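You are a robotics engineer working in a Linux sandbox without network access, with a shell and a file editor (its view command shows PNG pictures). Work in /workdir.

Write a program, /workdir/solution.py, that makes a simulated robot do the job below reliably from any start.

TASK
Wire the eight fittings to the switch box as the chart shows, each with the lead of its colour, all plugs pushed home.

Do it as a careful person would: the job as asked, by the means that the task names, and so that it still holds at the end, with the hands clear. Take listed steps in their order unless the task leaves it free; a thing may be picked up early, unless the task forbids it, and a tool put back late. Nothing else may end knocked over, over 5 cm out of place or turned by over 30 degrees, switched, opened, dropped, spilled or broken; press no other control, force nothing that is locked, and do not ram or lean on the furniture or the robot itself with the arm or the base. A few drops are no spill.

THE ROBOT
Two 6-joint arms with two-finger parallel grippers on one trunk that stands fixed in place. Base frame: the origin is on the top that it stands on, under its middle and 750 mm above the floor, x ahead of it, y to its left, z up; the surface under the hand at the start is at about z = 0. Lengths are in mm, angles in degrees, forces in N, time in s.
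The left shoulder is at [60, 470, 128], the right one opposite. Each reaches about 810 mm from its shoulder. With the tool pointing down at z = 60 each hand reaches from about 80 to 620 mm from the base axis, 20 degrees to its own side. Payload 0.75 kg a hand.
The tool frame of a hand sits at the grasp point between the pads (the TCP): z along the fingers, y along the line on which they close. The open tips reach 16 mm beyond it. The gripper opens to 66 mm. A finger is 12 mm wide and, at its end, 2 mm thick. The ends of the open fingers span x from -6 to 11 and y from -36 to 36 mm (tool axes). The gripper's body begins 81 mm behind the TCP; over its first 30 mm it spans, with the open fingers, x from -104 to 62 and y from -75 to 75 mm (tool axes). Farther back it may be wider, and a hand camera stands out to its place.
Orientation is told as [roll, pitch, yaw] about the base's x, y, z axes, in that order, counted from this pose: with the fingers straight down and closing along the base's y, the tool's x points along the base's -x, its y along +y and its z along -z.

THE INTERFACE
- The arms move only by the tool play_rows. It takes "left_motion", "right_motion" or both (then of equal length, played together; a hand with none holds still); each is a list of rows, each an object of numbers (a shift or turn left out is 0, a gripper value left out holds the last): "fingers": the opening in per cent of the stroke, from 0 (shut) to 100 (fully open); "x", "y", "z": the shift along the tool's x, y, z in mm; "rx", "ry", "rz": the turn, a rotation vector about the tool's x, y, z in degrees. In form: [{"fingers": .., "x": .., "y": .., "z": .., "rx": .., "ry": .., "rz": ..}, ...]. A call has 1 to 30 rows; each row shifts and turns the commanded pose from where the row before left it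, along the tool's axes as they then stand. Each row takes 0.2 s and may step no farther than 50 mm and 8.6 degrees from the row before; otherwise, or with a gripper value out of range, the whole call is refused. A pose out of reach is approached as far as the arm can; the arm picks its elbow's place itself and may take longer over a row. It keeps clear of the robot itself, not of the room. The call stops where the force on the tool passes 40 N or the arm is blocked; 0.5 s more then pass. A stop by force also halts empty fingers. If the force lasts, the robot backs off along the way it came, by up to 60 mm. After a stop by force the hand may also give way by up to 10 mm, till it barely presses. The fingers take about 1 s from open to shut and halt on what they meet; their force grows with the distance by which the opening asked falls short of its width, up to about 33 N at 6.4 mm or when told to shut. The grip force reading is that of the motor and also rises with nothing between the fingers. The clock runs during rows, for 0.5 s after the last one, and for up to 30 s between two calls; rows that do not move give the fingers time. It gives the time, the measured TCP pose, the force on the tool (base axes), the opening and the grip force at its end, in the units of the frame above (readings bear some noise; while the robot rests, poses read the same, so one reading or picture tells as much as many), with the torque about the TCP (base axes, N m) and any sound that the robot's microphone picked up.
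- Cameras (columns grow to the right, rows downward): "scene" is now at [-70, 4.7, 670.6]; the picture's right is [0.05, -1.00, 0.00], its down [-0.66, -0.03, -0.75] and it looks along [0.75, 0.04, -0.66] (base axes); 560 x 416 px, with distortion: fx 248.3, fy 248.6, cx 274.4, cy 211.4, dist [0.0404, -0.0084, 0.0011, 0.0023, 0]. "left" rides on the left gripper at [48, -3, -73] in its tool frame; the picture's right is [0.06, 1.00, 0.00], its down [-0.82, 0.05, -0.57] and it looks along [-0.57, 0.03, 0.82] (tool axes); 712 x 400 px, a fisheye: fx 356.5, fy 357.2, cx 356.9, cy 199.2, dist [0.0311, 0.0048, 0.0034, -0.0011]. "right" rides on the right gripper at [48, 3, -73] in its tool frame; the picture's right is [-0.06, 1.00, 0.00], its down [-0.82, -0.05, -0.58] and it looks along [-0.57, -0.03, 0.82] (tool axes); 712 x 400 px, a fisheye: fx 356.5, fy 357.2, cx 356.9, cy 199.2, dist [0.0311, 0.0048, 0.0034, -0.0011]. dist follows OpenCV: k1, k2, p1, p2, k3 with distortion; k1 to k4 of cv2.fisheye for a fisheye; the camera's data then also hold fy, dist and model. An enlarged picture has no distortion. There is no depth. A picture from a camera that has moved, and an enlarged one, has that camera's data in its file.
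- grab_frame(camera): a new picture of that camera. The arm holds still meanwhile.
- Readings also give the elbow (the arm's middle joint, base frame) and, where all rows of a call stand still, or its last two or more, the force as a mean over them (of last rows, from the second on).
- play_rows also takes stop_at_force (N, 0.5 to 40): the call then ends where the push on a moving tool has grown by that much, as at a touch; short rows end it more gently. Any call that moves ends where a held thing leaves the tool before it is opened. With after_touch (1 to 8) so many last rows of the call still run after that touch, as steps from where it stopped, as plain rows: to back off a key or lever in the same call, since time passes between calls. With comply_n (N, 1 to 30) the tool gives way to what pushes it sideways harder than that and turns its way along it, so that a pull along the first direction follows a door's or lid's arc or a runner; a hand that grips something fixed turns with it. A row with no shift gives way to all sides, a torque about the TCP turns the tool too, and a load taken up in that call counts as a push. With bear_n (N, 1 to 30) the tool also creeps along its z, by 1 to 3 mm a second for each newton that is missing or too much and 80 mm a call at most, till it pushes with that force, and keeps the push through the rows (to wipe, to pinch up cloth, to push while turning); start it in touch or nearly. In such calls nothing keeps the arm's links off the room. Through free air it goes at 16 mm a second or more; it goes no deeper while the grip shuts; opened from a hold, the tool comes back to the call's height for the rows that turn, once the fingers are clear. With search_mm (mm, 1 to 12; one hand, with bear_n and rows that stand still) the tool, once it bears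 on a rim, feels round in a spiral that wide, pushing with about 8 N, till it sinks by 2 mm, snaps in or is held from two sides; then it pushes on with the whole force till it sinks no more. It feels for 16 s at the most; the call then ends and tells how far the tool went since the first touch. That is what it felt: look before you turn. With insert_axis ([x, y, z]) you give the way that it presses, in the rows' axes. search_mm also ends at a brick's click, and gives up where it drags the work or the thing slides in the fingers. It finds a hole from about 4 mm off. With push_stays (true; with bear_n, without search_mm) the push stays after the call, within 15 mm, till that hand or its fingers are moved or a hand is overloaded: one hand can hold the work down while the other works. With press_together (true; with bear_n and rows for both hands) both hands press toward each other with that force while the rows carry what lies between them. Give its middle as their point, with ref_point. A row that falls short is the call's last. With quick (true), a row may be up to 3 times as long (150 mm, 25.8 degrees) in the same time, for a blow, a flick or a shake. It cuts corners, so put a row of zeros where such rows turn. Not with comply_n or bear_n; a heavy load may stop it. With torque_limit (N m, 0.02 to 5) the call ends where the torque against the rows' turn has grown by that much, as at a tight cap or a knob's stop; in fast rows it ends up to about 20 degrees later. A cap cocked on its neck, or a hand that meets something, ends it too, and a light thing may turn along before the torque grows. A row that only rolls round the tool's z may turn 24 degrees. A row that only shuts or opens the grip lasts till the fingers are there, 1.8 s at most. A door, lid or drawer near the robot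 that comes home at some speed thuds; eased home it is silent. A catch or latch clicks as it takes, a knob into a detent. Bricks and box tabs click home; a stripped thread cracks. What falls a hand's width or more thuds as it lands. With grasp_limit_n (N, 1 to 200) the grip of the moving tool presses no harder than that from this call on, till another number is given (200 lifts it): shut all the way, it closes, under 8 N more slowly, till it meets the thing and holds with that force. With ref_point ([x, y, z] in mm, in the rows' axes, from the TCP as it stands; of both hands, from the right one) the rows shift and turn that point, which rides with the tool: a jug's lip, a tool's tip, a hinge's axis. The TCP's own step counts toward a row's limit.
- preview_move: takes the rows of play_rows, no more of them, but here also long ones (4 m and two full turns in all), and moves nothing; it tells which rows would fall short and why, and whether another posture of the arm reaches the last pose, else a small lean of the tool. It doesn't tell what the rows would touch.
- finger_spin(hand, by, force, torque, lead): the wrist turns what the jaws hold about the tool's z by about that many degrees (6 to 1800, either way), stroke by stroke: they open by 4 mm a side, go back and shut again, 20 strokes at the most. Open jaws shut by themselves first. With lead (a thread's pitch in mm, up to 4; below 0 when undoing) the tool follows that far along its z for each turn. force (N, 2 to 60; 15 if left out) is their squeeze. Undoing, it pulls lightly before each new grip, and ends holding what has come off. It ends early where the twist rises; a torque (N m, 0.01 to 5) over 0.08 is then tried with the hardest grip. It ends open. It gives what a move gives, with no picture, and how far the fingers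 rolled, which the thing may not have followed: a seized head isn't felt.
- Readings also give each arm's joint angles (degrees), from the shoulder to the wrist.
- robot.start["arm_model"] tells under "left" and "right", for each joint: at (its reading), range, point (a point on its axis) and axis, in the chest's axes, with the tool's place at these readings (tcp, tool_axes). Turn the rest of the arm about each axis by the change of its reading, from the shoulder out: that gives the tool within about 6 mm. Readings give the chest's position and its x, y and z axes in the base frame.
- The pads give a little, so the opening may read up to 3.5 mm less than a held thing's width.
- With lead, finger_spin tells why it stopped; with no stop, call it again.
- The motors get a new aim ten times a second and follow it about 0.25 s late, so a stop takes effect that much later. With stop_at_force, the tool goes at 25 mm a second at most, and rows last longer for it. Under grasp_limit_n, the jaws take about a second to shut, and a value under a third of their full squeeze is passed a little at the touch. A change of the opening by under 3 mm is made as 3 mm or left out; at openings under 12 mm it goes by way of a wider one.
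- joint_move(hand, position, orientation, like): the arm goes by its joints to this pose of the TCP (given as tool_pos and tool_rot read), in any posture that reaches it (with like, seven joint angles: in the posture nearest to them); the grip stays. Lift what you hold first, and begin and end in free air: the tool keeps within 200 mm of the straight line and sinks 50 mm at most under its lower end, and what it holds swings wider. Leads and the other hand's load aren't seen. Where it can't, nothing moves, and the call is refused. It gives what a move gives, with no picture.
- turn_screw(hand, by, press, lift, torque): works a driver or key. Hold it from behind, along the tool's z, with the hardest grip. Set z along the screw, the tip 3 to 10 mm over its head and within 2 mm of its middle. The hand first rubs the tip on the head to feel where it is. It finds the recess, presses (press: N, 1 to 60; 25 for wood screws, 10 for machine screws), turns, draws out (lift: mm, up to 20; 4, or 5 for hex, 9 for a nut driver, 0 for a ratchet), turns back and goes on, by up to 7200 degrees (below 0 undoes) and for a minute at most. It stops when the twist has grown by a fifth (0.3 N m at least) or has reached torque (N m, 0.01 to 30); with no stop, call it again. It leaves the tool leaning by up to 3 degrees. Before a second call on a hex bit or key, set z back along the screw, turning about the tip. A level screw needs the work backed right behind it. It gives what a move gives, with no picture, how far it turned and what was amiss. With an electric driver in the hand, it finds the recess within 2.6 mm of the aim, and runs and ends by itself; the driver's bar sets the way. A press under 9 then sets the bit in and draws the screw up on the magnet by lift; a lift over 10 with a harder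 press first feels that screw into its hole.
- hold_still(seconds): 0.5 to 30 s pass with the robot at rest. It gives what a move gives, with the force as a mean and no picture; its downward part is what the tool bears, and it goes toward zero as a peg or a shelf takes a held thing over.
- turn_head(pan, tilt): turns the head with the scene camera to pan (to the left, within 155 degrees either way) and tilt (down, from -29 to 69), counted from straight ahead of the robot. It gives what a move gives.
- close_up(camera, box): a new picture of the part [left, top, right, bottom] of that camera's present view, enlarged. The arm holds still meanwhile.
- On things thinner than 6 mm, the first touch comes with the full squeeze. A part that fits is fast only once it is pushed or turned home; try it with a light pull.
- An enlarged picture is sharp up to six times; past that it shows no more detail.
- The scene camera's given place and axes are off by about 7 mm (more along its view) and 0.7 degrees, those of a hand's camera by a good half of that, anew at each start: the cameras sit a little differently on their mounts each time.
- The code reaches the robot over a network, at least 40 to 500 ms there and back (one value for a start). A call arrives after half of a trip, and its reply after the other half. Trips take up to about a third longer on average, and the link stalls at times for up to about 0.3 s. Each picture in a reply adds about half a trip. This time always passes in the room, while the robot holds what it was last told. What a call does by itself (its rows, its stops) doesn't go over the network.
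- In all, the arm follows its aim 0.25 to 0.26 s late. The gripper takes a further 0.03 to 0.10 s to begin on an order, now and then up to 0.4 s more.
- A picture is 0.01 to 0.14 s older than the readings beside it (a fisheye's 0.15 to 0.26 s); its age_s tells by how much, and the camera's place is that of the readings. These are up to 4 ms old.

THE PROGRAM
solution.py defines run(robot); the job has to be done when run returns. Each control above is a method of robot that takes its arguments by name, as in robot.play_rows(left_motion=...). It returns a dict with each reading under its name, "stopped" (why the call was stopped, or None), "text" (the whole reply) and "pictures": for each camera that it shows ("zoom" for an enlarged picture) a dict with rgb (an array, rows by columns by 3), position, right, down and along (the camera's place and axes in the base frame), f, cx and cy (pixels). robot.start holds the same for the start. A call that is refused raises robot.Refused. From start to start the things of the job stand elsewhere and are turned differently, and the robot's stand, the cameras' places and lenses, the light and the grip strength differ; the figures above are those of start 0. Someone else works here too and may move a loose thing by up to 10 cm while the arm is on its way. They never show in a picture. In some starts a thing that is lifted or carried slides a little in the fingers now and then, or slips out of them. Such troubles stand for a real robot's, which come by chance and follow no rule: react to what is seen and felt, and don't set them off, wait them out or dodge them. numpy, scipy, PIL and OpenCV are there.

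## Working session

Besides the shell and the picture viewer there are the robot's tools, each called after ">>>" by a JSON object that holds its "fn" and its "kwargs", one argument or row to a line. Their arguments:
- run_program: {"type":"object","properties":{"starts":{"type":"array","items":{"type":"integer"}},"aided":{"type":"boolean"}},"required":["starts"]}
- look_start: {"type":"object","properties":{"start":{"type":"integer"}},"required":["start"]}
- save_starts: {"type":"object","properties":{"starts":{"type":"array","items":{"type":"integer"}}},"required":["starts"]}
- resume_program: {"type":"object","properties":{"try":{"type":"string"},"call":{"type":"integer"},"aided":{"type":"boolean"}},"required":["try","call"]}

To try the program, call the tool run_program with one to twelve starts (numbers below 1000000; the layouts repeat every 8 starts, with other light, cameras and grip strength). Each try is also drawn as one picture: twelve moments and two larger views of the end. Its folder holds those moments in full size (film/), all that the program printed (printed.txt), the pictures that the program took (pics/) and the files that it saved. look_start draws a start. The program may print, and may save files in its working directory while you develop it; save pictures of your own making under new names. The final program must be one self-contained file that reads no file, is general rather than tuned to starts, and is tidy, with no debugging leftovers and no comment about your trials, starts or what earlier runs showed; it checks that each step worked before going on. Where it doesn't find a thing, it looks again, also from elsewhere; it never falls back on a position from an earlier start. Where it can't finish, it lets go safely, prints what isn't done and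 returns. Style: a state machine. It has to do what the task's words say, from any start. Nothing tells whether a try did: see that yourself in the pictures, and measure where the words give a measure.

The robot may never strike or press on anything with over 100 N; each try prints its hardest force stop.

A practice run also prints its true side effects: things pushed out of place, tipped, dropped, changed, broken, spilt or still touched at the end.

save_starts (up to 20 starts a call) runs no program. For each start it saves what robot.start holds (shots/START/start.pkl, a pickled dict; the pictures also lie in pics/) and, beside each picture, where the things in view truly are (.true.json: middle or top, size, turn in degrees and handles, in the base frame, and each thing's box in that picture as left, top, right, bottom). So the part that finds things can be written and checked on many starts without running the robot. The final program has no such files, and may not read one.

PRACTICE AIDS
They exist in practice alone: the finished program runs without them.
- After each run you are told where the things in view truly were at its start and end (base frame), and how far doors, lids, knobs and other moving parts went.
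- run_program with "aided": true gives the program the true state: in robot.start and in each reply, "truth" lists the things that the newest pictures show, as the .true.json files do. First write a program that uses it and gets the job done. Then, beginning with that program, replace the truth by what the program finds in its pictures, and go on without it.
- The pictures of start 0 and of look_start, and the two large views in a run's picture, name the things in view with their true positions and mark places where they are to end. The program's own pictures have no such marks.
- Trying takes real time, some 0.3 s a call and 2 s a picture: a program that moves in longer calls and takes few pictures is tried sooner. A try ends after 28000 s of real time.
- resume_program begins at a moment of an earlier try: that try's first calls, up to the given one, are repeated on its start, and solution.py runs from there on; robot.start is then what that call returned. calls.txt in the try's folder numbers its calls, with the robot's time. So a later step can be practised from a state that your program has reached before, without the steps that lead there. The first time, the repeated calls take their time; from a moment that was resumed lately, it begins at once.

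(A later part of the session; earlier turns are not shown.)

```bash
cd /workdir && cat src/c_marks.py src/d_arm.py
```

```text
# ---------------------------------------------------------------- marks on the board

MARK_SCALE = 4


def label_picture(text, width, text_width):
    """A white label with its text, on a rim of the grey block."""
    ink = lettering(text, text_width, None, MARK_SCALE)
    rim = round(1.5 * MARK_SCALE)
    plate = np.ones((round(13.2 * MARK_SCALE), round(width * MARK_SCALE)), np.float32)
    i, j = (np.array(plate.shape) - ink.shape) // 2
    plate[i:i + ink.shape[0], j:j + ink.shape[1]] -= 0.85 * ink
    return np.pad(plate, rim, constant_values=0.3)


def board_marks():
    """The printed marks, each as (place, picture): whole ones, and ones cut into short pieces."""
    whole = [(np.array([-123.1, -0.3, PANEL_Z]), np.pad(lettering("SWITCH BOX", 61.8, None, MARK_SCALE), 8))]
    for name, place in SOCKETS.items():
        if name in FITTINGS:
            side, k, _, width, text_width = FITTINGS[name]
            whole.append((np.array([-90.2 + 70 * k, 94 * side, PANEL_Z]), label_picture(name, width, text_width)))
        else:
            digit = np.pad(lettering(name, None, 12.3, MARK_SCALE), 12)
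            whole.append((np.array([place[0] + 17.8, place[1] - 0.3, PANEL_Z]), digit))
    pieces = []
    for place, picture in whole:
        count = max(1, round(picture.shape[1] / MARK_SCALE / 20))
        cuts = np.linspace(0, picture.shape[1], count + 1).round().astype(int)
        for a, b in zip(cuts, cuts[1:]):
            pieces.append((place + [0, (a + b - picture.shape[1]) / 2 / MARK_SCALE, 0], picture[:, a:b]))
    return whole, pieces


WHOLE_MARKS, SHORT_MARKS = board_marks()


def find_mark(view, place, picture, radius, count=1, scale=MARK_SCALE, blur=0.0):
    """Where, within the radius, a mark seems to lie if the view's pose is right, with the scores."""
    pixels = view.project([place, place + [1, 0, 0], place + [0, 1, 0]])
    if not view.inside(pixels[0], 6):
        return []
    footprint = length(np.linalg.pinv((pixels[1:] - pixels[0]).T))
    if footprint.max() > 2.2:
        return []
    sigma = np.hypot(0.8 * footprint, blur) * scale
    picture = cv2.resize(picture, None, fx=scale / MARK_SCALE, fy=scale / MARK_SCALE, interpolation=cv2.INTER_AREA)
    picture = cv2.GaussianBlur(picture, (0, 0), sigmaX=sigma[1], sigmaY=sigma[0])
    patch = view.sample(view.grey, grid(place, np.array(picture.shape) + 2 * int(radius * scale), scale))
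    if blur:
        patch = cv2.GaussianBlur(patch, (0, 0), blur * scale)
    scores = cv2.matchTemplate(patch, picture, cv2.TM_CCOEFF_NORMED)
    return [(place + [*(offset / scale), 0], score) for offset, score in peaks(scores, count, int(6 * scale))]


def agreeing_marks(view, radius, marks=WHOLE_MARKS):
    """Marks, looked for far and wide, that fit one shift and turn of what bears them: (places, pixels)."""
    found = [(place, seen, score) for place, picture in marks
             for seen, score in find_mark(view, place, picture, radius, 3, 1, 1.0) if score > 0.55]
    if not found:
        return np.zeros((0, 3)), np.zeros((0, 2))
    places, seen, scores = map(np.array, zip(*found))
    a, b = places[:, :2] @ [1, 1j], seen[:, :2] @ [1, 1j]
    best = np.zeros(len(a), bool)
    for i, j in itertools.combinations(range(len(a)), 2):
        if abs(a[i] - a[j]) > 45:
            factor = (b[i] - b[j]) / (a[i] - a[j])
            agree = np.abs(b[i] + factor * (a - a[i]) - b) < 6
            if abs(factor - 1) < 0.3 and (scores - 0.4) @ agree > (scores - 0.4) @ best:
                best = agree
    return places[best], view.project(seen[best])


def near_marks(view, radius):
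    """Pieces of marks found close to where they are expected: (places, pixels)."""
    found = [(place, seen) for place, picture in SHORT_MARKS
             for seen, score in find_mark(view, place, picture, radius) if score > 0.78]
    places, seen = np.array(found).reshape(-1, 2, 3).transpose(1, 0, 2)
    return places, view.project(seen)


def fingertip_shift(view, grey, mount):
    """How far the open fingertips lie from where the camera's given mount puts them, with a score."""
    tips, pixels, scores = [], [], []
    half, reach = np.array([25, 30]), 45
    for side in (-1, 1):
        outline = FINGER_OUTLINE * [1, side, 1]
        tip = outline[1:3].mean(0)
        line = np.concatenate([np.linspace(a, b, 8) for a, b in zip(outline, outline[1:])])
        middle = view.project(tip, mount).round().astype(int)
        shape = np.full(4 * (2 * half[::-1] + 1), 255, np.uint8)
        cv2.fillPoly(shape, [np.round((view.project(line, mount) - middle + half + 0.5) * 4 - 0.5).astype(np.int32)], 0)
        shape = cv2.resize(shape, 2 * half + 1, interpolation=cv2.INTER_AREA).astype(np.float32)
        (left, top), (right, bottom) = middle - half - reach, middle + half + reach + 1
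        patch = grey[top:bottom, left:right]
        dark = np.percentile(patch, 12)
        patch = np.clip(patch, dark + 10, dark + 50)
        match = cv2.matchTemplate(patch, cv2.GaussianBlur(shape, (0, 0), 1), cv2.TM_CCOEFF_NORMED)
        offset, score = (peaks(match, 1, 3) or [(np.zeros(2), 0.0)])[0]
        tips.append(tip)
        pixels.append(view.project(tip, mount) + offset[::-1])
        scores.append(score)
    fit = least_squares(lambda shift: (view.project(np.array(tips) + shift, mount) - pixels).ravel(), np.zeros(3))
    return fit.x, min(scores) if np.abs(fit.fun).max() < 3 else 0.0


def board_in(view, middle):
    """The board's pose in the base frame, from a view that has it somewhere near the middle, or None."""
    best = (6, None)
    for yaw in (0, 12, -12, 24, -24):
        guess = upright(middle * [1, 1, 0], yaw)
        places, pixels = agreeing_marks(view.within(guess), 170)
        if len(places) > best[0]:
            seen = view.at_height(pixels, PANEL_Z)
            factor, shift = np.polyfit(places[:, :2] @ [1, 1j], seen[:, :2] @ [1, 1j], 1)
            best = len(places), upright([shift.real, shift.imag, 0], np.degrees(np.angle(factor)))
    return best[1]


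def refitted(view, T, places, pixels, leeway):
    """The pose, near T, of something whose marks a view shows at these pixels."""
    def misfit(step):
        return np.r_[(view.project(carried(nudged(T, step), places)) - pixels).ravel(), step / np.array(leeway)]

    return nudged(T, least_squares(misfit, np.zeros(6), loss="soft_l1").x)

# ---------------------------------------------------------------- the arms

JOINTS = [0, 1, 3, 4, 5, 6]
STIFFNESS = np.array([43.0, 350, 300, 85, 75, 10])  # N m per radian


class Chain:
    """An arm's kinematics in the base frame."""

    def __init__(self, start, side):
        model, chest = start["arm_model"][side], np.array(start["chest position"])
        self.at = np.array(model["at"])[JOINTS]
        self.range = np.array(model["range"])[JOINTS]
        self.points = np.array(model["point"])[JOINTS] + chest
        self.axes = unit(np.array(model["axis"])[JOINTS])
        self.tool = pose(model["tcp"] + chest, Rot.from_matrix(np.array(model["tool_axes"]).T).as_matrix())
        self.wrist = carried(inverse(self.tool), self.points[4])
        self.stretch = length(self.points[2] - self.points[1]) + length(self.points[4] - self.points[2])

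    def forward(self, q):
        """The tool's pose, its Jacobian and a point of each joint."""
        T, points, axes = np.eye(4), [], []
        for point, axis, R in zip(self.points, self.axes, turn(self.axes * (q - self.at)[:, None])):
            points.append(carried(T, point))
            axes.append(T[:3, :3] @ axis)
            T = T @ pose(point - R @ point, R)
        T, points, axes = T @ self.tool, np.array(points), np.array(axes)
        return T, np.vstack([np.radians(np.cross(axes, T[:3, 3] - points)).T, axes.T]), points

    def solve(self, T, q):
        """The joint angles near q that give the pose, or None."""
        for _ in range(40):
            reached, jacobian, _ = self.forward(q)
            error = gap(reached, T)
            if np.abs(error).max() < 2e-3:
                return q
            step = np.linalg.solve(jacobian.T @ jacobian + 1e-4 * np.eye(6), jacobian.T @ error)
            q = np.clip(q + step * min(1, 20 / np.abs(step).max()), *self.range.T)
        return None


class Arm:
    """One arm with its camera. Its poses are the hand's true ones in the board's frame.

    A Kalman filter learns from the board's marks how these follow from the readings:
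    hand = base @ chain(readings + offsets) @ flange.
    """

    def __init__(self, robot, side):
        self.robot, self.side = robot, side
        self.chain = Chain(robot.start, side)
        self.q = np.array(robot.start[f"{side}_joint angles"])[JOINTS]
        self.note(robot.start)
        self.mount = inverse(self.read) @ View(robot.start["pictures"][side]).read
        self.base, self.flange, self.offsets = np.eye(4), np.eye(4), np.zeros(6)
        self.doubt = np.diag(np.array([25, 25, 4, 0.5, 0.5, 4, 4, 4, 4, 1.5, 1.5, 1.5, 1, 1, 1.5, 2.5, 2.5, 2.5]) ** 2)
        self.q_seen, self.chart, self.white = self.q, None, None
        self.lead = np.mean(self.play(self.q), 0)

    def note(self, reply):
        self.reply = reply
        self.read = pose(reply[f"{self.side}_tool_pos"], from_angles(reply[f"{self.side}_tool_rot"]))
        self.width = reply[f"{self.side}_gripper_width"]
        angles = np.array(reply[f"{self.side}_joint angles"])[JOINTS]
        solved = self.chain.solve(self.read, angles)
        self.q = solved if solved is not None and np.abs(solved - angles).max() < 0.15 else angles

    def hand_at(self, q):
        return self.base @ self.chain.forward(q + self.offsets)[0] @ self.flange

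    @property
    def hand(self):
        return self.hand_at(self.q)

    def joints_for(self, T, near=None):
        """The readings at which the hand has the pose, or None."""
        near = self.q if near is None else near
        q = self.chain.solve(inverse(self.base) @ T @ inverse(self.flange), near + self.offsets)
        return None if q is None else q - self.offsets

    # Moving

    def play(self, q):
        """By how much each joint's command leads its reading while it moves down, and while it moves up."""
        points = self.chain.forward(q)[2]
        reach = length((points[4] - points[0])[:2])
        return (np.array([-0.3, -0.0038 * reach, -1.1, -0.05, -0.05, -0.3]),
                np.array([0.3, -0.0008 * reach, -0.1, 0.2, 0.05, 0.3]))

    def send(self, rows, **options):
        self.note(self.robot.play_rows(**{f"{self.side}_motion": rows}, **options))
        return self.reply

    def move(self, *goals, pace=30.0, fingers=None, **options):
        """Straight through the goals at pace mm a row, bending in where they are too far; False if stopped."""
        path, T, goals = [self.q], self.hand, list(goals)
        while goals:
            goal = self.within_reach(goals[0])
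            end = self.joints_for(goal, path[-1] * [1, 1, 1, 1, 1, 0])
            if end is not None and abs(end[5] - path[-1][5]) > 120 and len(path) < 200:
                goal = pose((T[:3, 3] + goal[:3, 3]) / 2, self.hand_at((path[-1] + end) / 2)[:3, :3])
            else:
                goals.pop(0)
            step = gap(T, goal)
            count = int(np.ceil(max(length(step[:3]) / pace, length(step[3:]) / 7, 1e-3)))
            for k in range(1, count + 1):
                q = self.joints_for(self.within_reach(nudged(T, step * k / count)), path[-1])
                path += [] if q is None else [q]
            if q is None and not goals:
                raise Trouble(f"the {self.side} arm cannot reach that far")
            T = goal
        return self.follow(path, fingers, **options)

    def follow(self, path, fingers=None, **options):
        """Along a path of joint angles, taking up the joints' play ahead of the motion; False if stopped."""
        low, high = self.play(self.q)
        slack = 0.25 * (high - low) * (np.ptp(path, axis=0) < 0.02)
        aims, lead = [], np.clip(self.lead, low + slack, high - slack)
        for q, following in zip(path, path[1:]):
            low, high = self.play(following)
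            share = np.clip(np.abs(following - q) / 0.2, 0, 1)
            lead = lead + share * (np.where(following > q, high, low) - lead)
            aims += [q + lead] * (not aims) + [following + lead]
        if not self.aim(aims, fingers, **options):
            return False
        driven = np.abs(self.q - path[0]) > 0.2
        self.lead = np.clip(np.where(driven, lead, self.lead), *self.play(self.q))
        return True

    def aim(self, aims, fingers=None, **options):
        """Commands these joint angles one after the other; False if stopped."""
        poses = [self.chain.forward(aim)[0] for aim in [self.q + self.lead, *aims]]
        rows = [row for a, b in zip(poses, poses[1:]) for row in rows_between(a, b)] + [{"x": 0.0}] * 2
        if fingers is not None:
            rows[0] = {**rows[0], "fingers": fingers / 0.66}
        for first in range(0, len(rows), 30):
            if self.send(rows[first:first + 30], **options)["stopped"]:
                self.lead = np.mean(self.play(self.q), 0)
                return False
        self.lead = aims[-1] - self.q
        return True

    def press(self, point, depth, force):
        """Pushes a point that rides with the hand straight down by the depth, and on with the force (or up, below 0)."""
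        goal = self.joints_for(raised(self.hand, -depth))
        if goal is None:
            raise Trouble(f"the {self.side} arm cannot reach that far")
        T, jacobian, _ = self.chain.forward(self.q + self.offsets)
        lever = T[:3, :3] @ carried(self.flange, point)
        torque = np.degrees(jacobian[:3].T) @ -UP + jacobian[3:].T @ np.cross(lever, -UP)
        bend = np.degrees(force * torque / 1000 / STIFFNESS)
        low, high = self.play(self.q)
        lead = (low + high) / 2 + np.clip(bend / 0.5, -1, 1) * (high - low) / 2
        return self.aim([self.q + lead + share * (goal - self.q + bend) for share in np.linspace(0, 1, 9)])

    def slope(self, point):
        """How a point that rides with the hand moves for each degree that the shoulder alone bends."""
        return carried(self.hand_at(self.q + np.eye(6)[1]), point) - carried(self.hand, point)

    def sink(self, point, height):
        """Brings a point that rides with the hand to a height by the shoulder alone, so that no play can shift it."""
        step = np.eye(6)[1] * (height - carried(self.hand, point)[2]) / self.slope(point)[2]
        low, high = self.play(self.q)
        lead = np.clip(self.lead, 0.75 * low + 0.25 * high, 0.25 * low + 0.75 * high)
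        lead[1] = (high if step[1] > 0 else low)[1]
        if not self.aim([self.q + lead + share * step for share in np.linspace(0, 1, 7)]):
            raise Trouble(f"the {self.side} hand was stopped on its way")

    def land(self, point, place):
        """Sets a point that rides with the hand lightly down on a place; tells how far off that it came to rest."""
        for _ in range(3):
            if 3.5 < carried(self.hand, point)[2] - place[2] < 9:
                break
            self.sink(point, place[2] + 6)
        slope = self.slope(point)
        self.trim(point, place + slope / slope[2] * (carried(self.hand, point)[2] - place[2]), 0.4)
        self.sink(point, place[2] - 4)
        return carried(self.hand, point) - place

    def relax(self):
        self.aim([self.q + np.mean(self.play(self.q), 0)])

    def go(self, *goals, **options):
        if not self.move(*goals, **options):
            raise Trouble(f"the {self.side} hand was stopped on its way")

    def trim(self, point, place, within):
        """Brings a point that rides with the hand over a place, by the wrist alone, which has little play."""
        for _ in range(5):
            error = (place - carried(self.hand, point))[:2]
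            if length(error) < within:
                break
            effect = [(carried(self.hand_at(self.q + step), point) - carried(self.hand, point))[:2] for step in np.eye(6)[3:5]]
            step = np.zeros(6)
            step[3:5] = np.clip(np.linalg.lstsq(np.array(effect).T, 0.8 * error, rcond=None)[0], -1.5, 1.5)
            if not self.follow([self.q, self.q + step]):
                break
        return length((place - carried(self.hand, point))[:2])

    @property
    def shoulder(self):
        return carried(self.base, self.chain.points[1])

    def spare(self, T):
        """By how much (mm) the arm is short of being stretched when the hand has the pose."""
        return self.chain.stretch - length(carried(T @ inverse(self.flange), self.chain.wrist) - self.shoulder)

    def clearance(self, T):
        """How near the middle of the upper arm or the forearm comes to the chart when the hand has the pose."""
        if self.chart is None:
            return np.inf
        shoulder, wrist = self.shoulder, carried(T @ inverse(self.flange), self.chain.wrist)
        along = unit(wrist - shoulder)
        rise = np.sqrt(max(self.chain.stretch ** 2 - length(wrist - shoulder) ** 2, 0)) / 2
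        elbow = (shoulder + wrist) / 2 + rise * unit(UP - along * along[2])
        return self.chart.distance(np.linspace([shoulder, elbow], [elbow, wrist], 20)).min()

    def within_reach(self, T):
        for _ in range(20):
            if self.spare(T) > 2:
                break
            T = pose(T[:3, 3] + unit((self.shoulder - T[:3, 3]) * [1, 1, 0]) * (2.5 - self.spare(T)), T[:3, :3])
        return T

    def highest(self, T, lift):
        """The pose raised by the lift, or by as much of it as the arm can."""
        while lift > 0 and self.spare(raised(T, lift)) < 4:
            lift -= 3
        return raised(T, max(lift, 0))

    def grip(self, opening):
        self.send([{"fingers": opening / 0.66}] + [{"x": 0.0}] * 2)
        return self.width

    # Looking

    def seeing(self, point, azimuth, distance, least_tilt=0, ray=(-0.36, 0, 0.93)):
        """A pose within reach from which the camera sees a point along a ray of the tool's frame."""
        outward = heading(point - self.shoulder)
        for tilt in range(0, 50, 5):
            R = turn(-tilt * direction(outward + 90)) @ from_angles([0, -least_tilt, azimuth])
            T = pose(point - R @ (unit(np.array(ray)) * distance + self.mount[:3, 3]), R)
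            if self.spare(T) > 15 and self.clearance(T) > 52:
                break
        return T

    def picture(self):
        view = View(self.robot.grab_frame(camera=self.side)["pictures"][self.side])
        view.T = self.hand @ self.mount
        return view

    def zoom(self, view, point, half):
        """An enlarged picture of the part of the view around a point."""
        middle = np.clip(view.project(point), half, np.array(view.grey.shape[::-1]) - half)
        box = [int(v) for v in (*(middle - half), *(middle + half))]
        zoomed = View(self.robot.close_up(camera=self.side, box=box)["pictures"]["zoom"])
        zoomed.T, zoomed.white = view.T, self.white
        return zoomed

    def fix(self, view, wide=0):
        """Corrects the hand's pose by the marks in the view; tells how many were found."""
        drift = np.minimum(np.abs(self.q - self.q_seen), 20) * 0.001
        doubt = self.doubt + np.diag(np.r_[np.zeros(12), drift])
        hand = self.hand
        effect = np.zeros((6, 18))
        effect[:, :6] = np.eye(6)
        effect[:3, 3:6] = np.radians(np.cross(np.eye(3), hand[:3, 3])).T
        effect[:, 6:12] = np.kron(np.eye(2), hand[:3, :3])
        effect[:, 12:] = np.kron(np.eye(2), self.base[:3, :3]) @ self.chain.forward(self.q + self.offsets)[1]
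        spread = effect @ doubt @ effect.T + np.diag([0.15, 0.15, 0.15, 0.05, 0.05, 0.05]) ** 2
        whiten = np.linalg.inv(np.linalg.cholesky(spread))

        def misfit(step):
            error = (view.project(places, nudged(hand, step) @ self.mount) - pixels) / 0.7
            damped = error * (np.log1p(length(error) ** 2 / 4) * 4 / (length(error) ** 2 + 1e-9))[:, None] ** 0.5
            return np.r_[(error if radius > 20 else damped).ravel(), whiten @ step]

        step = np.zeros(6)
        view.T = hand @ self.mount
        for radius in (wide, 10, 4) if wide else (7, 3):
            places, pixels = agreeing_marks(view, radius) if radius > 20 else near_marks(view, radius)
            if len(places) < 3:
                break
            fit = least_squares(misfit, step)
            step = fit.x
            view.T = nudged(hand, step) @ self.mount
        count = int(np.sum(length(view.project(places) - pixels) < 2))
        if count < (7 if wide else 3):
            view.T = hand @ self.mount
            return 0
        gain = doubt @ effect.T @ np.linalg.inv(spread)
        change = gain @ step
        self.doubt = doubt - gain @ (spread - np.linalg.inv(fit.jac.T @ fit.jac)) @ gain.T
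        self.base = pose(change[:3], turn(change[3:6])) @ self.base
        self.flange = self.flange @ pose(change[6:9], turn(change[9:12]))
        self.offsets = self.offsets + change[12:]
        self.flange = self.flange @ inverse(self.hand) @ nudged(hand, step)
        self.q_seen = self.q
        return count


def rows_between(a, b):
    """The rows that lead from one commanded pose to another."""
    step = gap(a, b)
    count = int(np.ceil(max(length(step[:3]) / 48, length(step[3:]) / 8.3, 1e-3)))
    rows = []
    for k in range(count):
        axes = nudged(a, step * k / count)[:3, :3]
        values = np.r_[step[:3] @ axes, step[3:] @ axes] / count
        rows.append(dict(zip(("x", "y", "z", "rx", "ry", "rz"), values.tolist())))
    return rows
```

```bash
cd /workdir && cat src/e_plug.py src/g_chart.py
```

```text
# ---------------------------------------------------------------- colours

def top_colour(view, plug):
    points = carried(plug, grid(BARREL_HEIGHT * UP, (7, 7), 1))
    return np.median(view.sample(view.rgb, points), (0, 1))


def white_in(view):
    """The colour that the labels' white has in a view of the board."""
    points = np.concatenate([grid(place, (10, 30), 1) for place, _ in WHOLE_MARKS if abs(place[1]) > 50])
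    return np.percentile(view.sample(view.rgb, points)[view.inside(view.project(points))], 85, axis=0)


def unlike(shares, colour):
    """How far the colours of lit tops, given as shares of white, are from that of a lead."""
    seen, known = np.log(np.asarray(shares) + 0.05), np.log(np.array(COLOURS[colour]) + 0.05)
    brighter = (seen - known).mean(-1)
    return np.hypot(length(seen - known - brighter[..., None]), 0.7 * brighter)


def likeness(shares, colour):
    """How well (0 to 1) colours, given as shares of white, pass for that of a lead in light or shade."""
    known = np.array(COLOURS[colour], np.float32)
    parts = np.stack([known, known ** 2 / known.max()])
    weights = np.clip(shares @ unit(parts).T / length(parts), 0.3, 1.25)
    misfits = length(shares[..., None, :] - weights[..., None] * parts) / (weights * length(parts))
    return np.exp(-(misfits.min(-1) / 0.16) ** 2).astype(np.float32)


# ---------------------------------------------------------------- a plug's pose

CONES = [  # barrel, pin and boot: the two ends (x, y, z, radius), the points to a side, and how sharp these are
    (np.array([[0, 0, 1, BARREL_RADIUS], [0, 0, 21.5, BARREL_RADIUS]]), 14, 0.12),
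    (np.array([[0, 0, -6.5, 2.8], [0, 0, -1, 2.8]]), 4, 0.3),
    (np.array([[8, 0, BOOT_HEIGHT, 4.1], [19, 0, BOOT_HEIGHT, 3.0]]), 8, 0.12),
]
RIMS = [(BARREL_HEIGHT, TOP_RADIUS, 48, 1.0), (0, BARREL_RADIUS, 28, 0.4)]  # height, radius, points, sharpness
CORE = np.vstack([[(x, y, z) for x, y in ((3, 3), (3, -3), (-3, 3), (-3, -3)) for z in range(2, 23, 4)],
                  [(x, 0, BOOT_HEIGHT) for x in range(9, 25, 2)]])


def in_plug(points):
    x, y, z = np.moveaxis(points, -1, 0)
    barrel = (np.hypot(x, y) < np.minimum(BARREL_RADIUS, TOP_RADIUS + (BARREL_HEIGHT - z) / 2) - 0.15) & (np.abs(z - 12) < 11.9)
    return barrel | ((np.hypot(y, z - BOOT_HEIGHT) < 4.7 - 0.1 * x) & (np.abs(x - 10) < 10))


def outline(view, plug):
    """The points of a plug's outline that a view can show, in its own frame, their normals in the picture and sharpness."""
    eye, lines = carried(inverse(plug), view.T[:3, 3]), []
    for ends, count, sharp in CONES:
        axis = np.linspace(*ends, count)
        for side in (-1, 1):
            out = side * unit(np.cross(ends[1, :3] - ends[0, :3], eye - axis[:, :3]))
            points = axis[:, :3] + axis[:, 3:] * out
            lines.append((points, np.gradient(points, axis=0), out, np.full(count, sharp)))
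    for height, radius, count, sharp in RIMS:
        angles = np.linspace(0, 2 * np.pi, count, endpoint=False)
        out = np.c_[np.cos(angles), np.sin(angles), np.zeros(count)]
        lines.append((height * UP + radius * out, np.cross(UP, out), out, np.full(count, sharp)))
    points, along, out, sharp = (np.concatenate(part) for part in zip(*lines))
    sight = points + np.array([0.7, 1.5, 3, 5, 8, 12, 17, 24])[:, None, None] * unit(eye - points)
    edge_on = (np.abs(unit(eye - points)[:, 2]) < 0.08) & (np.sum(out * (eye - points), 1) < -1)
    shown = ~in_plug(sight).any(0) & ~edge_on
    pixels, ahead, beyond = view.project(carried(plug, [points[shown], (points + along / 4)[shown], (points + out)[shown]]))
    normals = unit(ahead - pixels)[:, ::-1] * [1, -1]
    return points[shown], normals * np.sign(np.sum(normals * (beyond - pixels), 1))[:, None], sharp[shown]


class Edges:
    """How strongly a picture's colour steps across given lines; smooth shading does not count."""

    def __init__(self, view, blur):
        logs = np.log(view.rgb + 25)
        self.slopes = [[cv2.Sobel(cv2.GaussianBlur(logs, (0, 0), sigma), -1, *order) * blur / 8 for order in ((1, 0), (0, 1))]
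                       for sigma in (blur, 3.5 * blur)]

    def across(self, pixels, normals):
        """The strength (0 to 1) of edges at a 2-D array of pixels."""
        at, u, v = pixels.astype(np.float32), normals[..., :1], normals[..., 1:]
        (x, y), (wide_x, wide_y) = ([cv2.remap(slope, at, None, cv2.INTER_LINEAR) for slope in pair] for pair in self.slopes)
        return np.tanh(np.maximum(length(x * u + y * v) - length(y * u - x * v) - length(wide_x * u + wide_y * v), 0) / 0.02)


def scale_at(view, plug):
    """Pixels to the mm in an enlarged picture."""
    return view.f[0] / length(carried(plug, MIDDLE) - view.T[:3, 3])


def matches(view, colour, guesses, reach, step):
    """The guesses, each moved across the view by up to reach mm to where it fits best, and their scores."""
    pitch, span = step * scale_at(view, guesses[0]), int(reach / step)
    edges, like = Edges(view, 0.8 * pitch), likeness(cv2.GaussianBlur(view.rgb, (0, 0), pitch) / view.white, colour)
    pixels = np.stack(np.meshgrid(*(np.arange(0, size - 1, pitch) for size in view.grey.shape[::-1])), -1)
    maps = [edges.across(pixels, direction(22.5 * k)[:2]) for k in range(8)]
    maps.append(cv2.remap(like, pixels.astype(np.float32), None, cv2.INTER_LINEAR))
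    maps = np.pad(np.array(maps, np.float32), ((0, 0), (span + 100,) * 2, (span + 100,) * 2), constant_values=0.2)

    def mean_over(points, layers):
        cells = np.clip(np.round(view.project(points) / pitch).astype(int), -99, np.array(pixels.shape[1::-1]) + 98) + 100
        total = np.zeros((2 * span + 1, 2 * span + 1), np.float32)
        for (j, i), k in zip(cells, layers):
            total += maps[k, i:i + 2 * span + 1, j:j + 2 * span + 1]
        return total / len(cells)

    poses, best, eye = [], [], view.T[:3, 3]
    for guess in guesses:
        points, normals, _ = outline(view, guess)
        scores = mean_over(carried(guess, points), np.round(heading(normals.T) / 22.5).astype(int) % 8)
        scores *= 0.5 + 0.5 * mean_over(carried(guess, CORE), [8] * len(CORE))
        shift = (np.array(np.unravel_index(scores.argmax(), scores.shape))[::-1] - span) * pitch
        middle = carried(guess, MIDDLE)
        swing = turn(np.degrees(np.cross(unit(middle - eye), view.rays(view.project(middle) + shift)[0])))
        poses.append(pose(eye, swing) @ pose(-eye) @ guess)
        best.append(scores.max())
    return np.array(poses), np.array(best)


def likely_poses(view, colour, guesses, reach, step=0.4):
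    poses, scores = matches(view, colour, guesses, reach, step)
    return list(poses[np.argsort(-scores)])


def fitted(views, edges, plug, expected, leeway):
    """A plug's pose drawn onto the edges in the views, and how much of its outline shows there (0 to 1)."""
    for band in (1.2, 1.0, 0.8, 0.6, 0.45, 0.3, 0.25, 0.25):
        rows, errors, shown = [np.diag(1 / leeway)], [gap(plug, expected) / leeway], []
        for view, edge in zip(views, edges):
            points, normals, sharp = outline(view, plug)
            pixels, scale = view.project(carried(plug, points)), scale_at(view, plug)
            inside = view.inside(pixels, 8)
            offsets = np.linspace(-band, band, 29)
            strength = edge.across(pixels + offsets[:, None, None] * scale * normals, normals)
            weights = strength ** 4 * (np.abs(np.arange(29)[:, None] - strength.argmax(0)) < 6) + 1e-12
            error = offsets @ weights / weights.sum(0)
            trust = sharp * inside * np.minimum(strength.max(0) * 2, 1) / np.hypot(0.4 * band, error)
            moved = view.project([carried(nudged(plug, step), points) for step in np.eye(6) / 10])
            rows.append((np.sum((moved - pixels) * normals, 2) * 10 / scale * trust).T)
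            errors.append(error * trust)
            shown += list(strength[7:22].max(0)[inside])
        plug = nudged(plug, np.linalg.lstsq(np.vstack(rows), np.concatenate(errors), rcond=None)[0])
    return plug, float(np.sum(shown) / max(len(shown), 50 * len(views)))


def varied(plug, turns, shifts=(np.zeros(3),)):
    """The pose turned about the middle of the plug's top and shifted, in all the given ways."""
    return [pose(shift) @ swung(plug, BARREL_HEIGHT * UP, vector) for vector in turns for shift in shifts]


def best_fit(views, starts, expected, leeway):
    """The plug's pose that suits the enlarged pictures best, from any of the starts, and its score (0 to 1).

    The leeway tells by how much it is likely to be shifted and turned from the expected pose.
    """
    edges = [Edges(view, max(1.2, 0.1 * scale_at(view, starts[0]))) for view in views]
    fits = []
    for size in (2, 1, 0):
        fits += [fitted(views, edges, start, expected, np.array(leeway)) for start in starts]
        best = max(fits, key=lambda fit: fit[1])
        sight = (best[0][:3, 3] - views[0].T[:3, 3]) / 50
        starts = varied(best[0], np.vstack([np.eye(3), -np.eye(3)]) * 5 * size) + varied(best[0], [0 * UP], [size * sight, -size * sight])
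        if best[1] > 0.86:
            break
    return best


def held_plug(zoom, colour, expected, hand, swing=24):
    """The pose of a plug in the fingers, where it may have slid and swung, and its score."""
    guesses = varied(expected, np.outer(np.arange(-swing, swing + 1, 4), hand[:3, 1]), np.outer([-6, -3, 0, 3, 6], zoom.T[:3, 2]))
    return best_fit([zoom], [expected] + likely_poses(zoom, colour, guesses, 10)[:6], expected, [2, 2, 2, 5, 5, 10])


def standing_plug(zooms, colour, place):
    """The pose of a plug that stands in a hole, however it is turned and though it may lean, and its score."""
    leans = [np.zeros(3)] + [lean * direction(azimuth) for lean in (14, 28) for azimuth in range(0, 360, 45)]
    guesses = [pose(place + length(lean) / 5 * UP, turn(lean) @ turn(azimuth * UP)) for lean in leans for azimuth in range(0, 360, 15)]
    starts = [start for zoom in zooms for start in likely_poses(zoom, colour, guesses, 8, 0.6)[:4]]
    return best_fit(zooms, starts, pose(place + UP), [0.7, 0.7, 2, 1e3, 1e3, 1e3])


def any_way_round(middle):
    """Poses of a plug with its middle at a place, in all the ways that it can come to rest."""
    turns = [turn(lean * direction(azimuth)) @ turn(roll * UP) for lean in range(0, 121, 20) for roll in range(0, 360, 24)
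             for azimuth in np.linspace(0, 360, max(1, round(18 * np.sin(np.radians(lean)))), endpoint=False)]
    return [pose(middle - R @ MIDDLE, R) for R in turns if R[2, 0] > -0.7]


def without(view, plugs):
    """The view with these plugs blotted out."""
    view = copy.copy(view)
    view.rgb = view.rgb.copy()
    for plug in plugs:
        ends = view.project(carried(plug, [4 * UP, 21 * UP]))
        if view.inside(ends, -100).all():
            cv2.line(view.rgb, *ends.astype(int).tolist(), (0, 0, 0), int(14 * scale_at(view, plug)))
    return view


def sightings(zoom, colour, middle):
    """The places in a wide view where a loose plug may be, the likeliest first."""
    poses, scores = matches(zoom, colour, any_way_round(middle), 90, 1.2)
    places = []
    for k in np.argsort(-scores):
        place = zoom.at_height(zoom.project(carried(poses[k], MIDDLE)), middle[2])[0]
        if scores[k] > 0.33 and all(length(place - other) > 25 for other in places):
            places.append(place)
    return places


def loose_plug(zooms, colour, middle):
    """The pose of a plug that two or more views show somewhere near a place, and its score."""
    eyes = np.array([zoom.T[:3, 3] for zoom in zooms])[:, None]
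    for reach in (28, 5):
        poses, scores = map(np.array, zip(*(matches(zoom, colour, any_way_round(middle), reach, 0.8) for zoom in zooms)))
        rays = unit(poses[..., :3, :] @ [*MIDDLE, 1] - eyes)
        across = np.eye(3) - rays[..., None] * rays[..., None, :]
        middles = np.linalg.solve(across.sum(0) + 1e-4 * np.eye(3), (across @ eyes[..., None]).sum(0))[..., 0]
        apart = length((across @ (middles - eyes)[..., None])[..., 0]).mean(0)
        order = np.argsort(np.minimum(apart / 30, 0.3) - scores.mean(0))[:8]
        middle = np.clip(middles[order[0]], middle - 45, middle + 45)
    starts = [pose(middles[k] - poses[0, k, :3, :3] @ MIDDLE, poses[0, k, :3, :3]) for k in order]
    starts += [swung(start, MIDDLE, 180 * start[:3, 0]) for start in starts[:4]]
    return best_fit(zooms, starts, starts[0], [5, 5, 5, 1e3, 1e3, 1e3])


# ---------------------------------------------------------------- the chart

def printed(text, x, left, width, height):
    """A mark of dark lettering: natural in shape, and as large as fits the width and height."""
    ink = lettering(text, None, height, MARK_SCALE)
    if ink.shape[1] > width * MARK_SCALE or text.isdigit():
        ink = lettering(text, width, height if text.isdigit() else None, MARK_SCALE)
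    return np.array([x, left + ink.shape[1] / MARK_SCALE / 2, 0]), 1 - np.pad(ink, 3 * MARK_SCALE)


class Chart:
    """The chart on its stand. Its frame has x down the sheet and y along the lines, from the sheet's middle."""

    HEADINGS = [printed(*word) for word in (
        ("HIRE", -127, -191, 78, 23), ("BOAT", -127, -102, 90, 23), ("WIRING", -127, -2, 119, 23),
        ("SWITCH BOX", -102, -191.5, 89, 14), ("LEAD", -102, -81.5, 50, 14), ("FITTING", -102, 78, 69, 14))]
    COLUMNS = [list("12345678"), list(COLOURS), list(FITTINGS)]
    WORDS = [[printed(word, *layout) for word in words] for words, layout in
             zip(COLUMNS, ((-73.5, -158, 12.8, 23.2), (-74.7, -12, 70.5, 16), (-75.5, 78.3, 116, 18.6)))]
    LINE, HALF_SIZE, MIDDLE_Z, LEAN = np.array([28.9, 0, 0]), np.array([149, 210, 0]), 138, 60

    def __init__(self):
        self.pose = None
        self.scores = np.zeros((3, 8, 8))  # column, line, word

    def find(self, view, near):
        """Looks for the headings in a view that has the chart somewhere near a place."""
        most = 2
        for yaw, shift in itertools.product((0, 12, -12, 24, -24), (0, 45, -45, -90)):
            guess = pose([near[0] + shift, near[1], self.MIDDLE_Z], turn(yaw * UP) @ turn([0, self.LEAN, 0]))
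            places, pixels = agreeing_marks(view.within(guess), 150, self.HEADINGS)
            if len(places) > most:
                most, self.pose = len(places), refitted(view, guess, places, pixels, [60, 150, 2, 0.5, 1, 10])

    def read(self, view):
        for radius in (12, 6):
            facing = view.within(self.pose)
            found = [(place, *hit) for place, picture in self.HEADINGS for hit in find_mark(facing, place, picture, radius, 1, 1.5)]
            scores = np.zeros_like(self.scores)
            for column, line, word in np.ndindex(scores.shape):
                place, picture = self.WORDS[column][word]
                for seen, scores[column, line, word] in find_mark(facing, place + line * self.LINE, picture, radius, 1, 1.5):
                    found.append((place + line * self.LINE, seen, scores[column, line, word]))
            sure = np.array([(place, seen) for place, seen, score in found if score > 0.82]).reshape(-1, 2, 3)
            if len(sure) < 4:
                self.pose = None
                return
            self.pose = refitted(view, self.pose, sure[:, 0], facing.project(sure[:, 1]), [10, 10, 2, 0.5, 1, 2])
        self.scores = np.maximum(self.scores, scores)

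    def words(self):
        return np.array([linear_sum_assignment(-scores)[1] for scores in self.scores])

    def unread(self):
        """The columns with an entry that is not read beyond doubt."""
        scores = np.take_along_axis(self.scores, self.words()[..., None], 2)[..., 0]
        return np.flatnonzero(np.any(scores < np.maximum(0.8, self.scores.max(2) - 0.04), 1)).tolist()

    def lines(self):
        """Each line as (socket of the box, colour, fitting)."""
        return [tuple(words[k] for words, k in zip(self.COLUMNS, line)) for line in self.words().T]

    def middle(self, column):
        return carried(self.pose, self.WORDS[column][0][0] * [0, 1, 0])

    def distance(self, points):
        local = carried(inverse(self.pose), points)
        return length(local - np.clip(local, -self.HALF_SIZE, self.HALF_SIZE))
```

```bash
cd /workdir && cat src/h_plan.py
```

```text
# ---------------------------------------------------------------- planning

PINCH = np.array([3.0, 0.0, 7.5])  # the point of the tool that is put on the barrel's axis
OPENING, HOLDING = 28, 14
GAPS = np.array([-148.0, -78, -8, 62, 132])  # between the fittings of a row
BODY = np.array([(x, y, -81) for x in (-104, -50, 0, 62) for y in range(-75, 76, 30)])


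def finger_edges(z):
    """From where to where a finger reaches along the tool's x, and how thick it is."""
    return -1 - 0.17 * (16 - z), 9.4 + 0.35 * (16 - z), 2 + 0.41 * (16 - z)


def hand_points(opening):
    z = np.array([16.0, 10, 3, -6, -18, -35, -60])
    low, high, thickness = finger_edges(z)
    return np.vstack([BODY, *(np.c_[x, side * (opening / 2 + out * thickness), z] for x in (low, high) for side in (-1, 1) for out in (0, 1))])


def hold(tilt, skew):
    """The hand's pose in the frame of the plug that it holds: by its middle, or higher where the boot is in the way."""
    R = from_angles([0, -tilt, 180 + skew])
    for height in np.arange(15, 26):
        x, y, z = carried(inverse(pose(height * UP - R @ PINCH, R)), [MIDDLE + [d, 0, 0] for d in range(8, 21, 3)]).T
        low, high, _ = finger_edges(z)
        if not np.any((np.abs(y) > 4.5) & (x > low - 4.5) & (x < high + 4.5) & (z < 20.5) & (abs(wrapped(2 * skew)) > 60)):
            break
    return pose(height * UP - R @ PINCH, R)


def unsteadiness(grasp):
    """What it costs to push a plug home with this hold."""
    tilt, height = lean_of(-grasp), carried(grasp, PINCH)[2]
    if tilt > 52 or height > 20.5:
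        return np.inf
    return (tilt / 20) ** 2 + 4 * grasp[0, 1] ** 2 + (grasp[1, 1] > 0) + max(0, height - 17) ** 2 / 2


UPRIGHT_HOLDS = [hold(tilt, skew) for tilt in range(0, 46, 5) for skew in (*range(-30, 31, 10), *range(150, 211, 10))]
ALL_HOLDS = [hold(tilt, skew) for tilt in range(-90, 91, 10) for skew in range(0, 360, 15)]


def cable_azimuth(socket, other):
    """The way that a cable is to leave a socket for the other one, so as to keep off the rest, and the leeway in that."""
    here, there = SOCKETS[socket], SOCKETS[other]
    side, away = np.sign(here[1]), np.sign(here[0] - there[0])
    taut = length(here - there) > 190
    if socket in FITTINGS:
        return heading([0.45 * away * (not taut), side]), 25
    passage = GAPS[np.argmin(np.abs(GAPS - here[0] + 10 * away))]
    return heading([passage + (24 if taut else 8) * away - here[0], 74 * side]), 7


def urgency(lead):
    """Leads from the middle of a rail go first, as that leaves the others room to swing; then the nearer ones."""
    x = sum(RAILS[plug.place][0] for plug in lead)
    return -lead[0].place[0], abs(x) > 140, x


class Planner:
    """Chooses how an arm holds a plug and how it sets it down, among the other plugs."""

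    def __init__(self, arm, others):
        self.arm = arm
        tops = [carried(other, BARREL_HEIGHT * UP) for other in others]
        self.blocks = np.vstack([BLOCKS, *((x, y, 6, 6, z) for x, y, z in tops)])
        self.points = {opening: hand_points(opening) for opening in (OPENING, HOLDING)}

    def room(self, T, opening):
        """How near the hand comes to anything that stands on the table."""
        points = carried(T, self.points[opening])[:, None]
        beyond = np.dstack([np.abs(points[..., :2] - self.blocks[:, :2]) - self.blocks[:, 2:4], points[..., 2] - self.blocks[:, 4]])
        return np.min(length(np.maximum(beyond, 0)) + np.minimum(beyond.max(2), 0))

    def awkwardness(self, T, lift, opening):
        """What it costs to work with the hand at a pose and up to lift mm above it."""
        spare = self.arm.spare(raised(T, lift))
        twist = abs(wrapped(heading(T[:3, 1]) - 90 - heading(T[:3, 3] - self.arm.shoulder)))
        if spare < 4 or twist > 150 or (room := self.room(T, opening)) < 0:
            return np.inf
        near = max(0, 60 - self.arm.clearance(T)) ** 2 / 80 + max(0, 3.5 - room) ** 2 / 2
        return max(0, 25 - spare) ** 2 / 100 + max(0, twist - 110) ** 2 / 400 + near

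    def seating(self, grasp, socket, other, bound=np.inf):
        """The cost and the plug's pose for pushing it into a socket with this hold."""
        (azimuth, leeway), steady, best = cable_azimuth(socket, other), unsteadiness(grasp), (np.inf, None)
        for off in sorted(range(-4 * leeway, 4 * leeway + 1, leeway // 2), key=abs):
            if steady + (off / leeway) ** 2 < min(best[0], bound):
                end = upright(SOCKETS[socket], azimuth + off)
                cost = steady + (off / leeway) ** 2 + self.awkwardness(end @ grasp, 30, HOLDING)
                best = min(best, (cost, end), key=lambda plan: plan[0])
        return best

    def standing(self, grasp, holes, partner, bound=np.inf):
        """The cost, the hole and the plug's pose, leaning if need be, for setting its pin in a rail with this hold."""
        options, best = [], (np.inf, None, None)
        for hole, shyness in holes.items():
            apart, side = partner - RAILS[hole], hole[0]
            racked = abs(apart[1]) < 40
            azimuth = heading([0, side] if racked else [np.sign(apart[0]), 0.25 * side])
            strain = (length(apart) - (35 if racked else 205)) / 40
            options += [(shyness + strain ** 2 + (off / 35) ** 2 + (lean / 12) ** 2, hole, azimuth + off, lean)
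                        for off in range(-120, 121, 20) for lean in range(-40, 41, 10)]
        for cost, hole, azimuth, lean in sorted(options):
            if cost >= min(best[0], bound):
                break
            end = upright(RAILS[hole] + 2 * UP, azimuth)
            entry = swung(end, TIP, lean * unit((end @ grasp)[:3, 1] * [1, 1, 0]))
            cost += sum(self.awkwardness(T, 25, HOLDING) for T in (raised(entry, 4) @ grasp, pivoted(entry @ grasp, grasp, end))) / 2
            best = min(best, (cost, hole, entry), key=lambda plan: plan[0])
        return best

    def taking(self, plug, holds, sequel):
        """The cost and the hold that suit a plug's pose best, together with the sequel(hold, bound)."""
        best = (np.inf, None)
        for grasp in holds:
            cost = self.awkwardness(plug @ grasp, 45, OPENING)
            if cost < best[0]:
                best = min(best, (cost + sequel(grasp, best[0] - cost), grasp), key=lambda plan: plan[0])
        return best


def pivoted(hand, grasp, plug):
    """The hand, shifted but not turned, once the plug that it pinches has swung to this pose."""
    return pose(carried(plug @ grasp, PINCH) - hand[:3, :3] @ PINCH, hand[:3, :3])
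```

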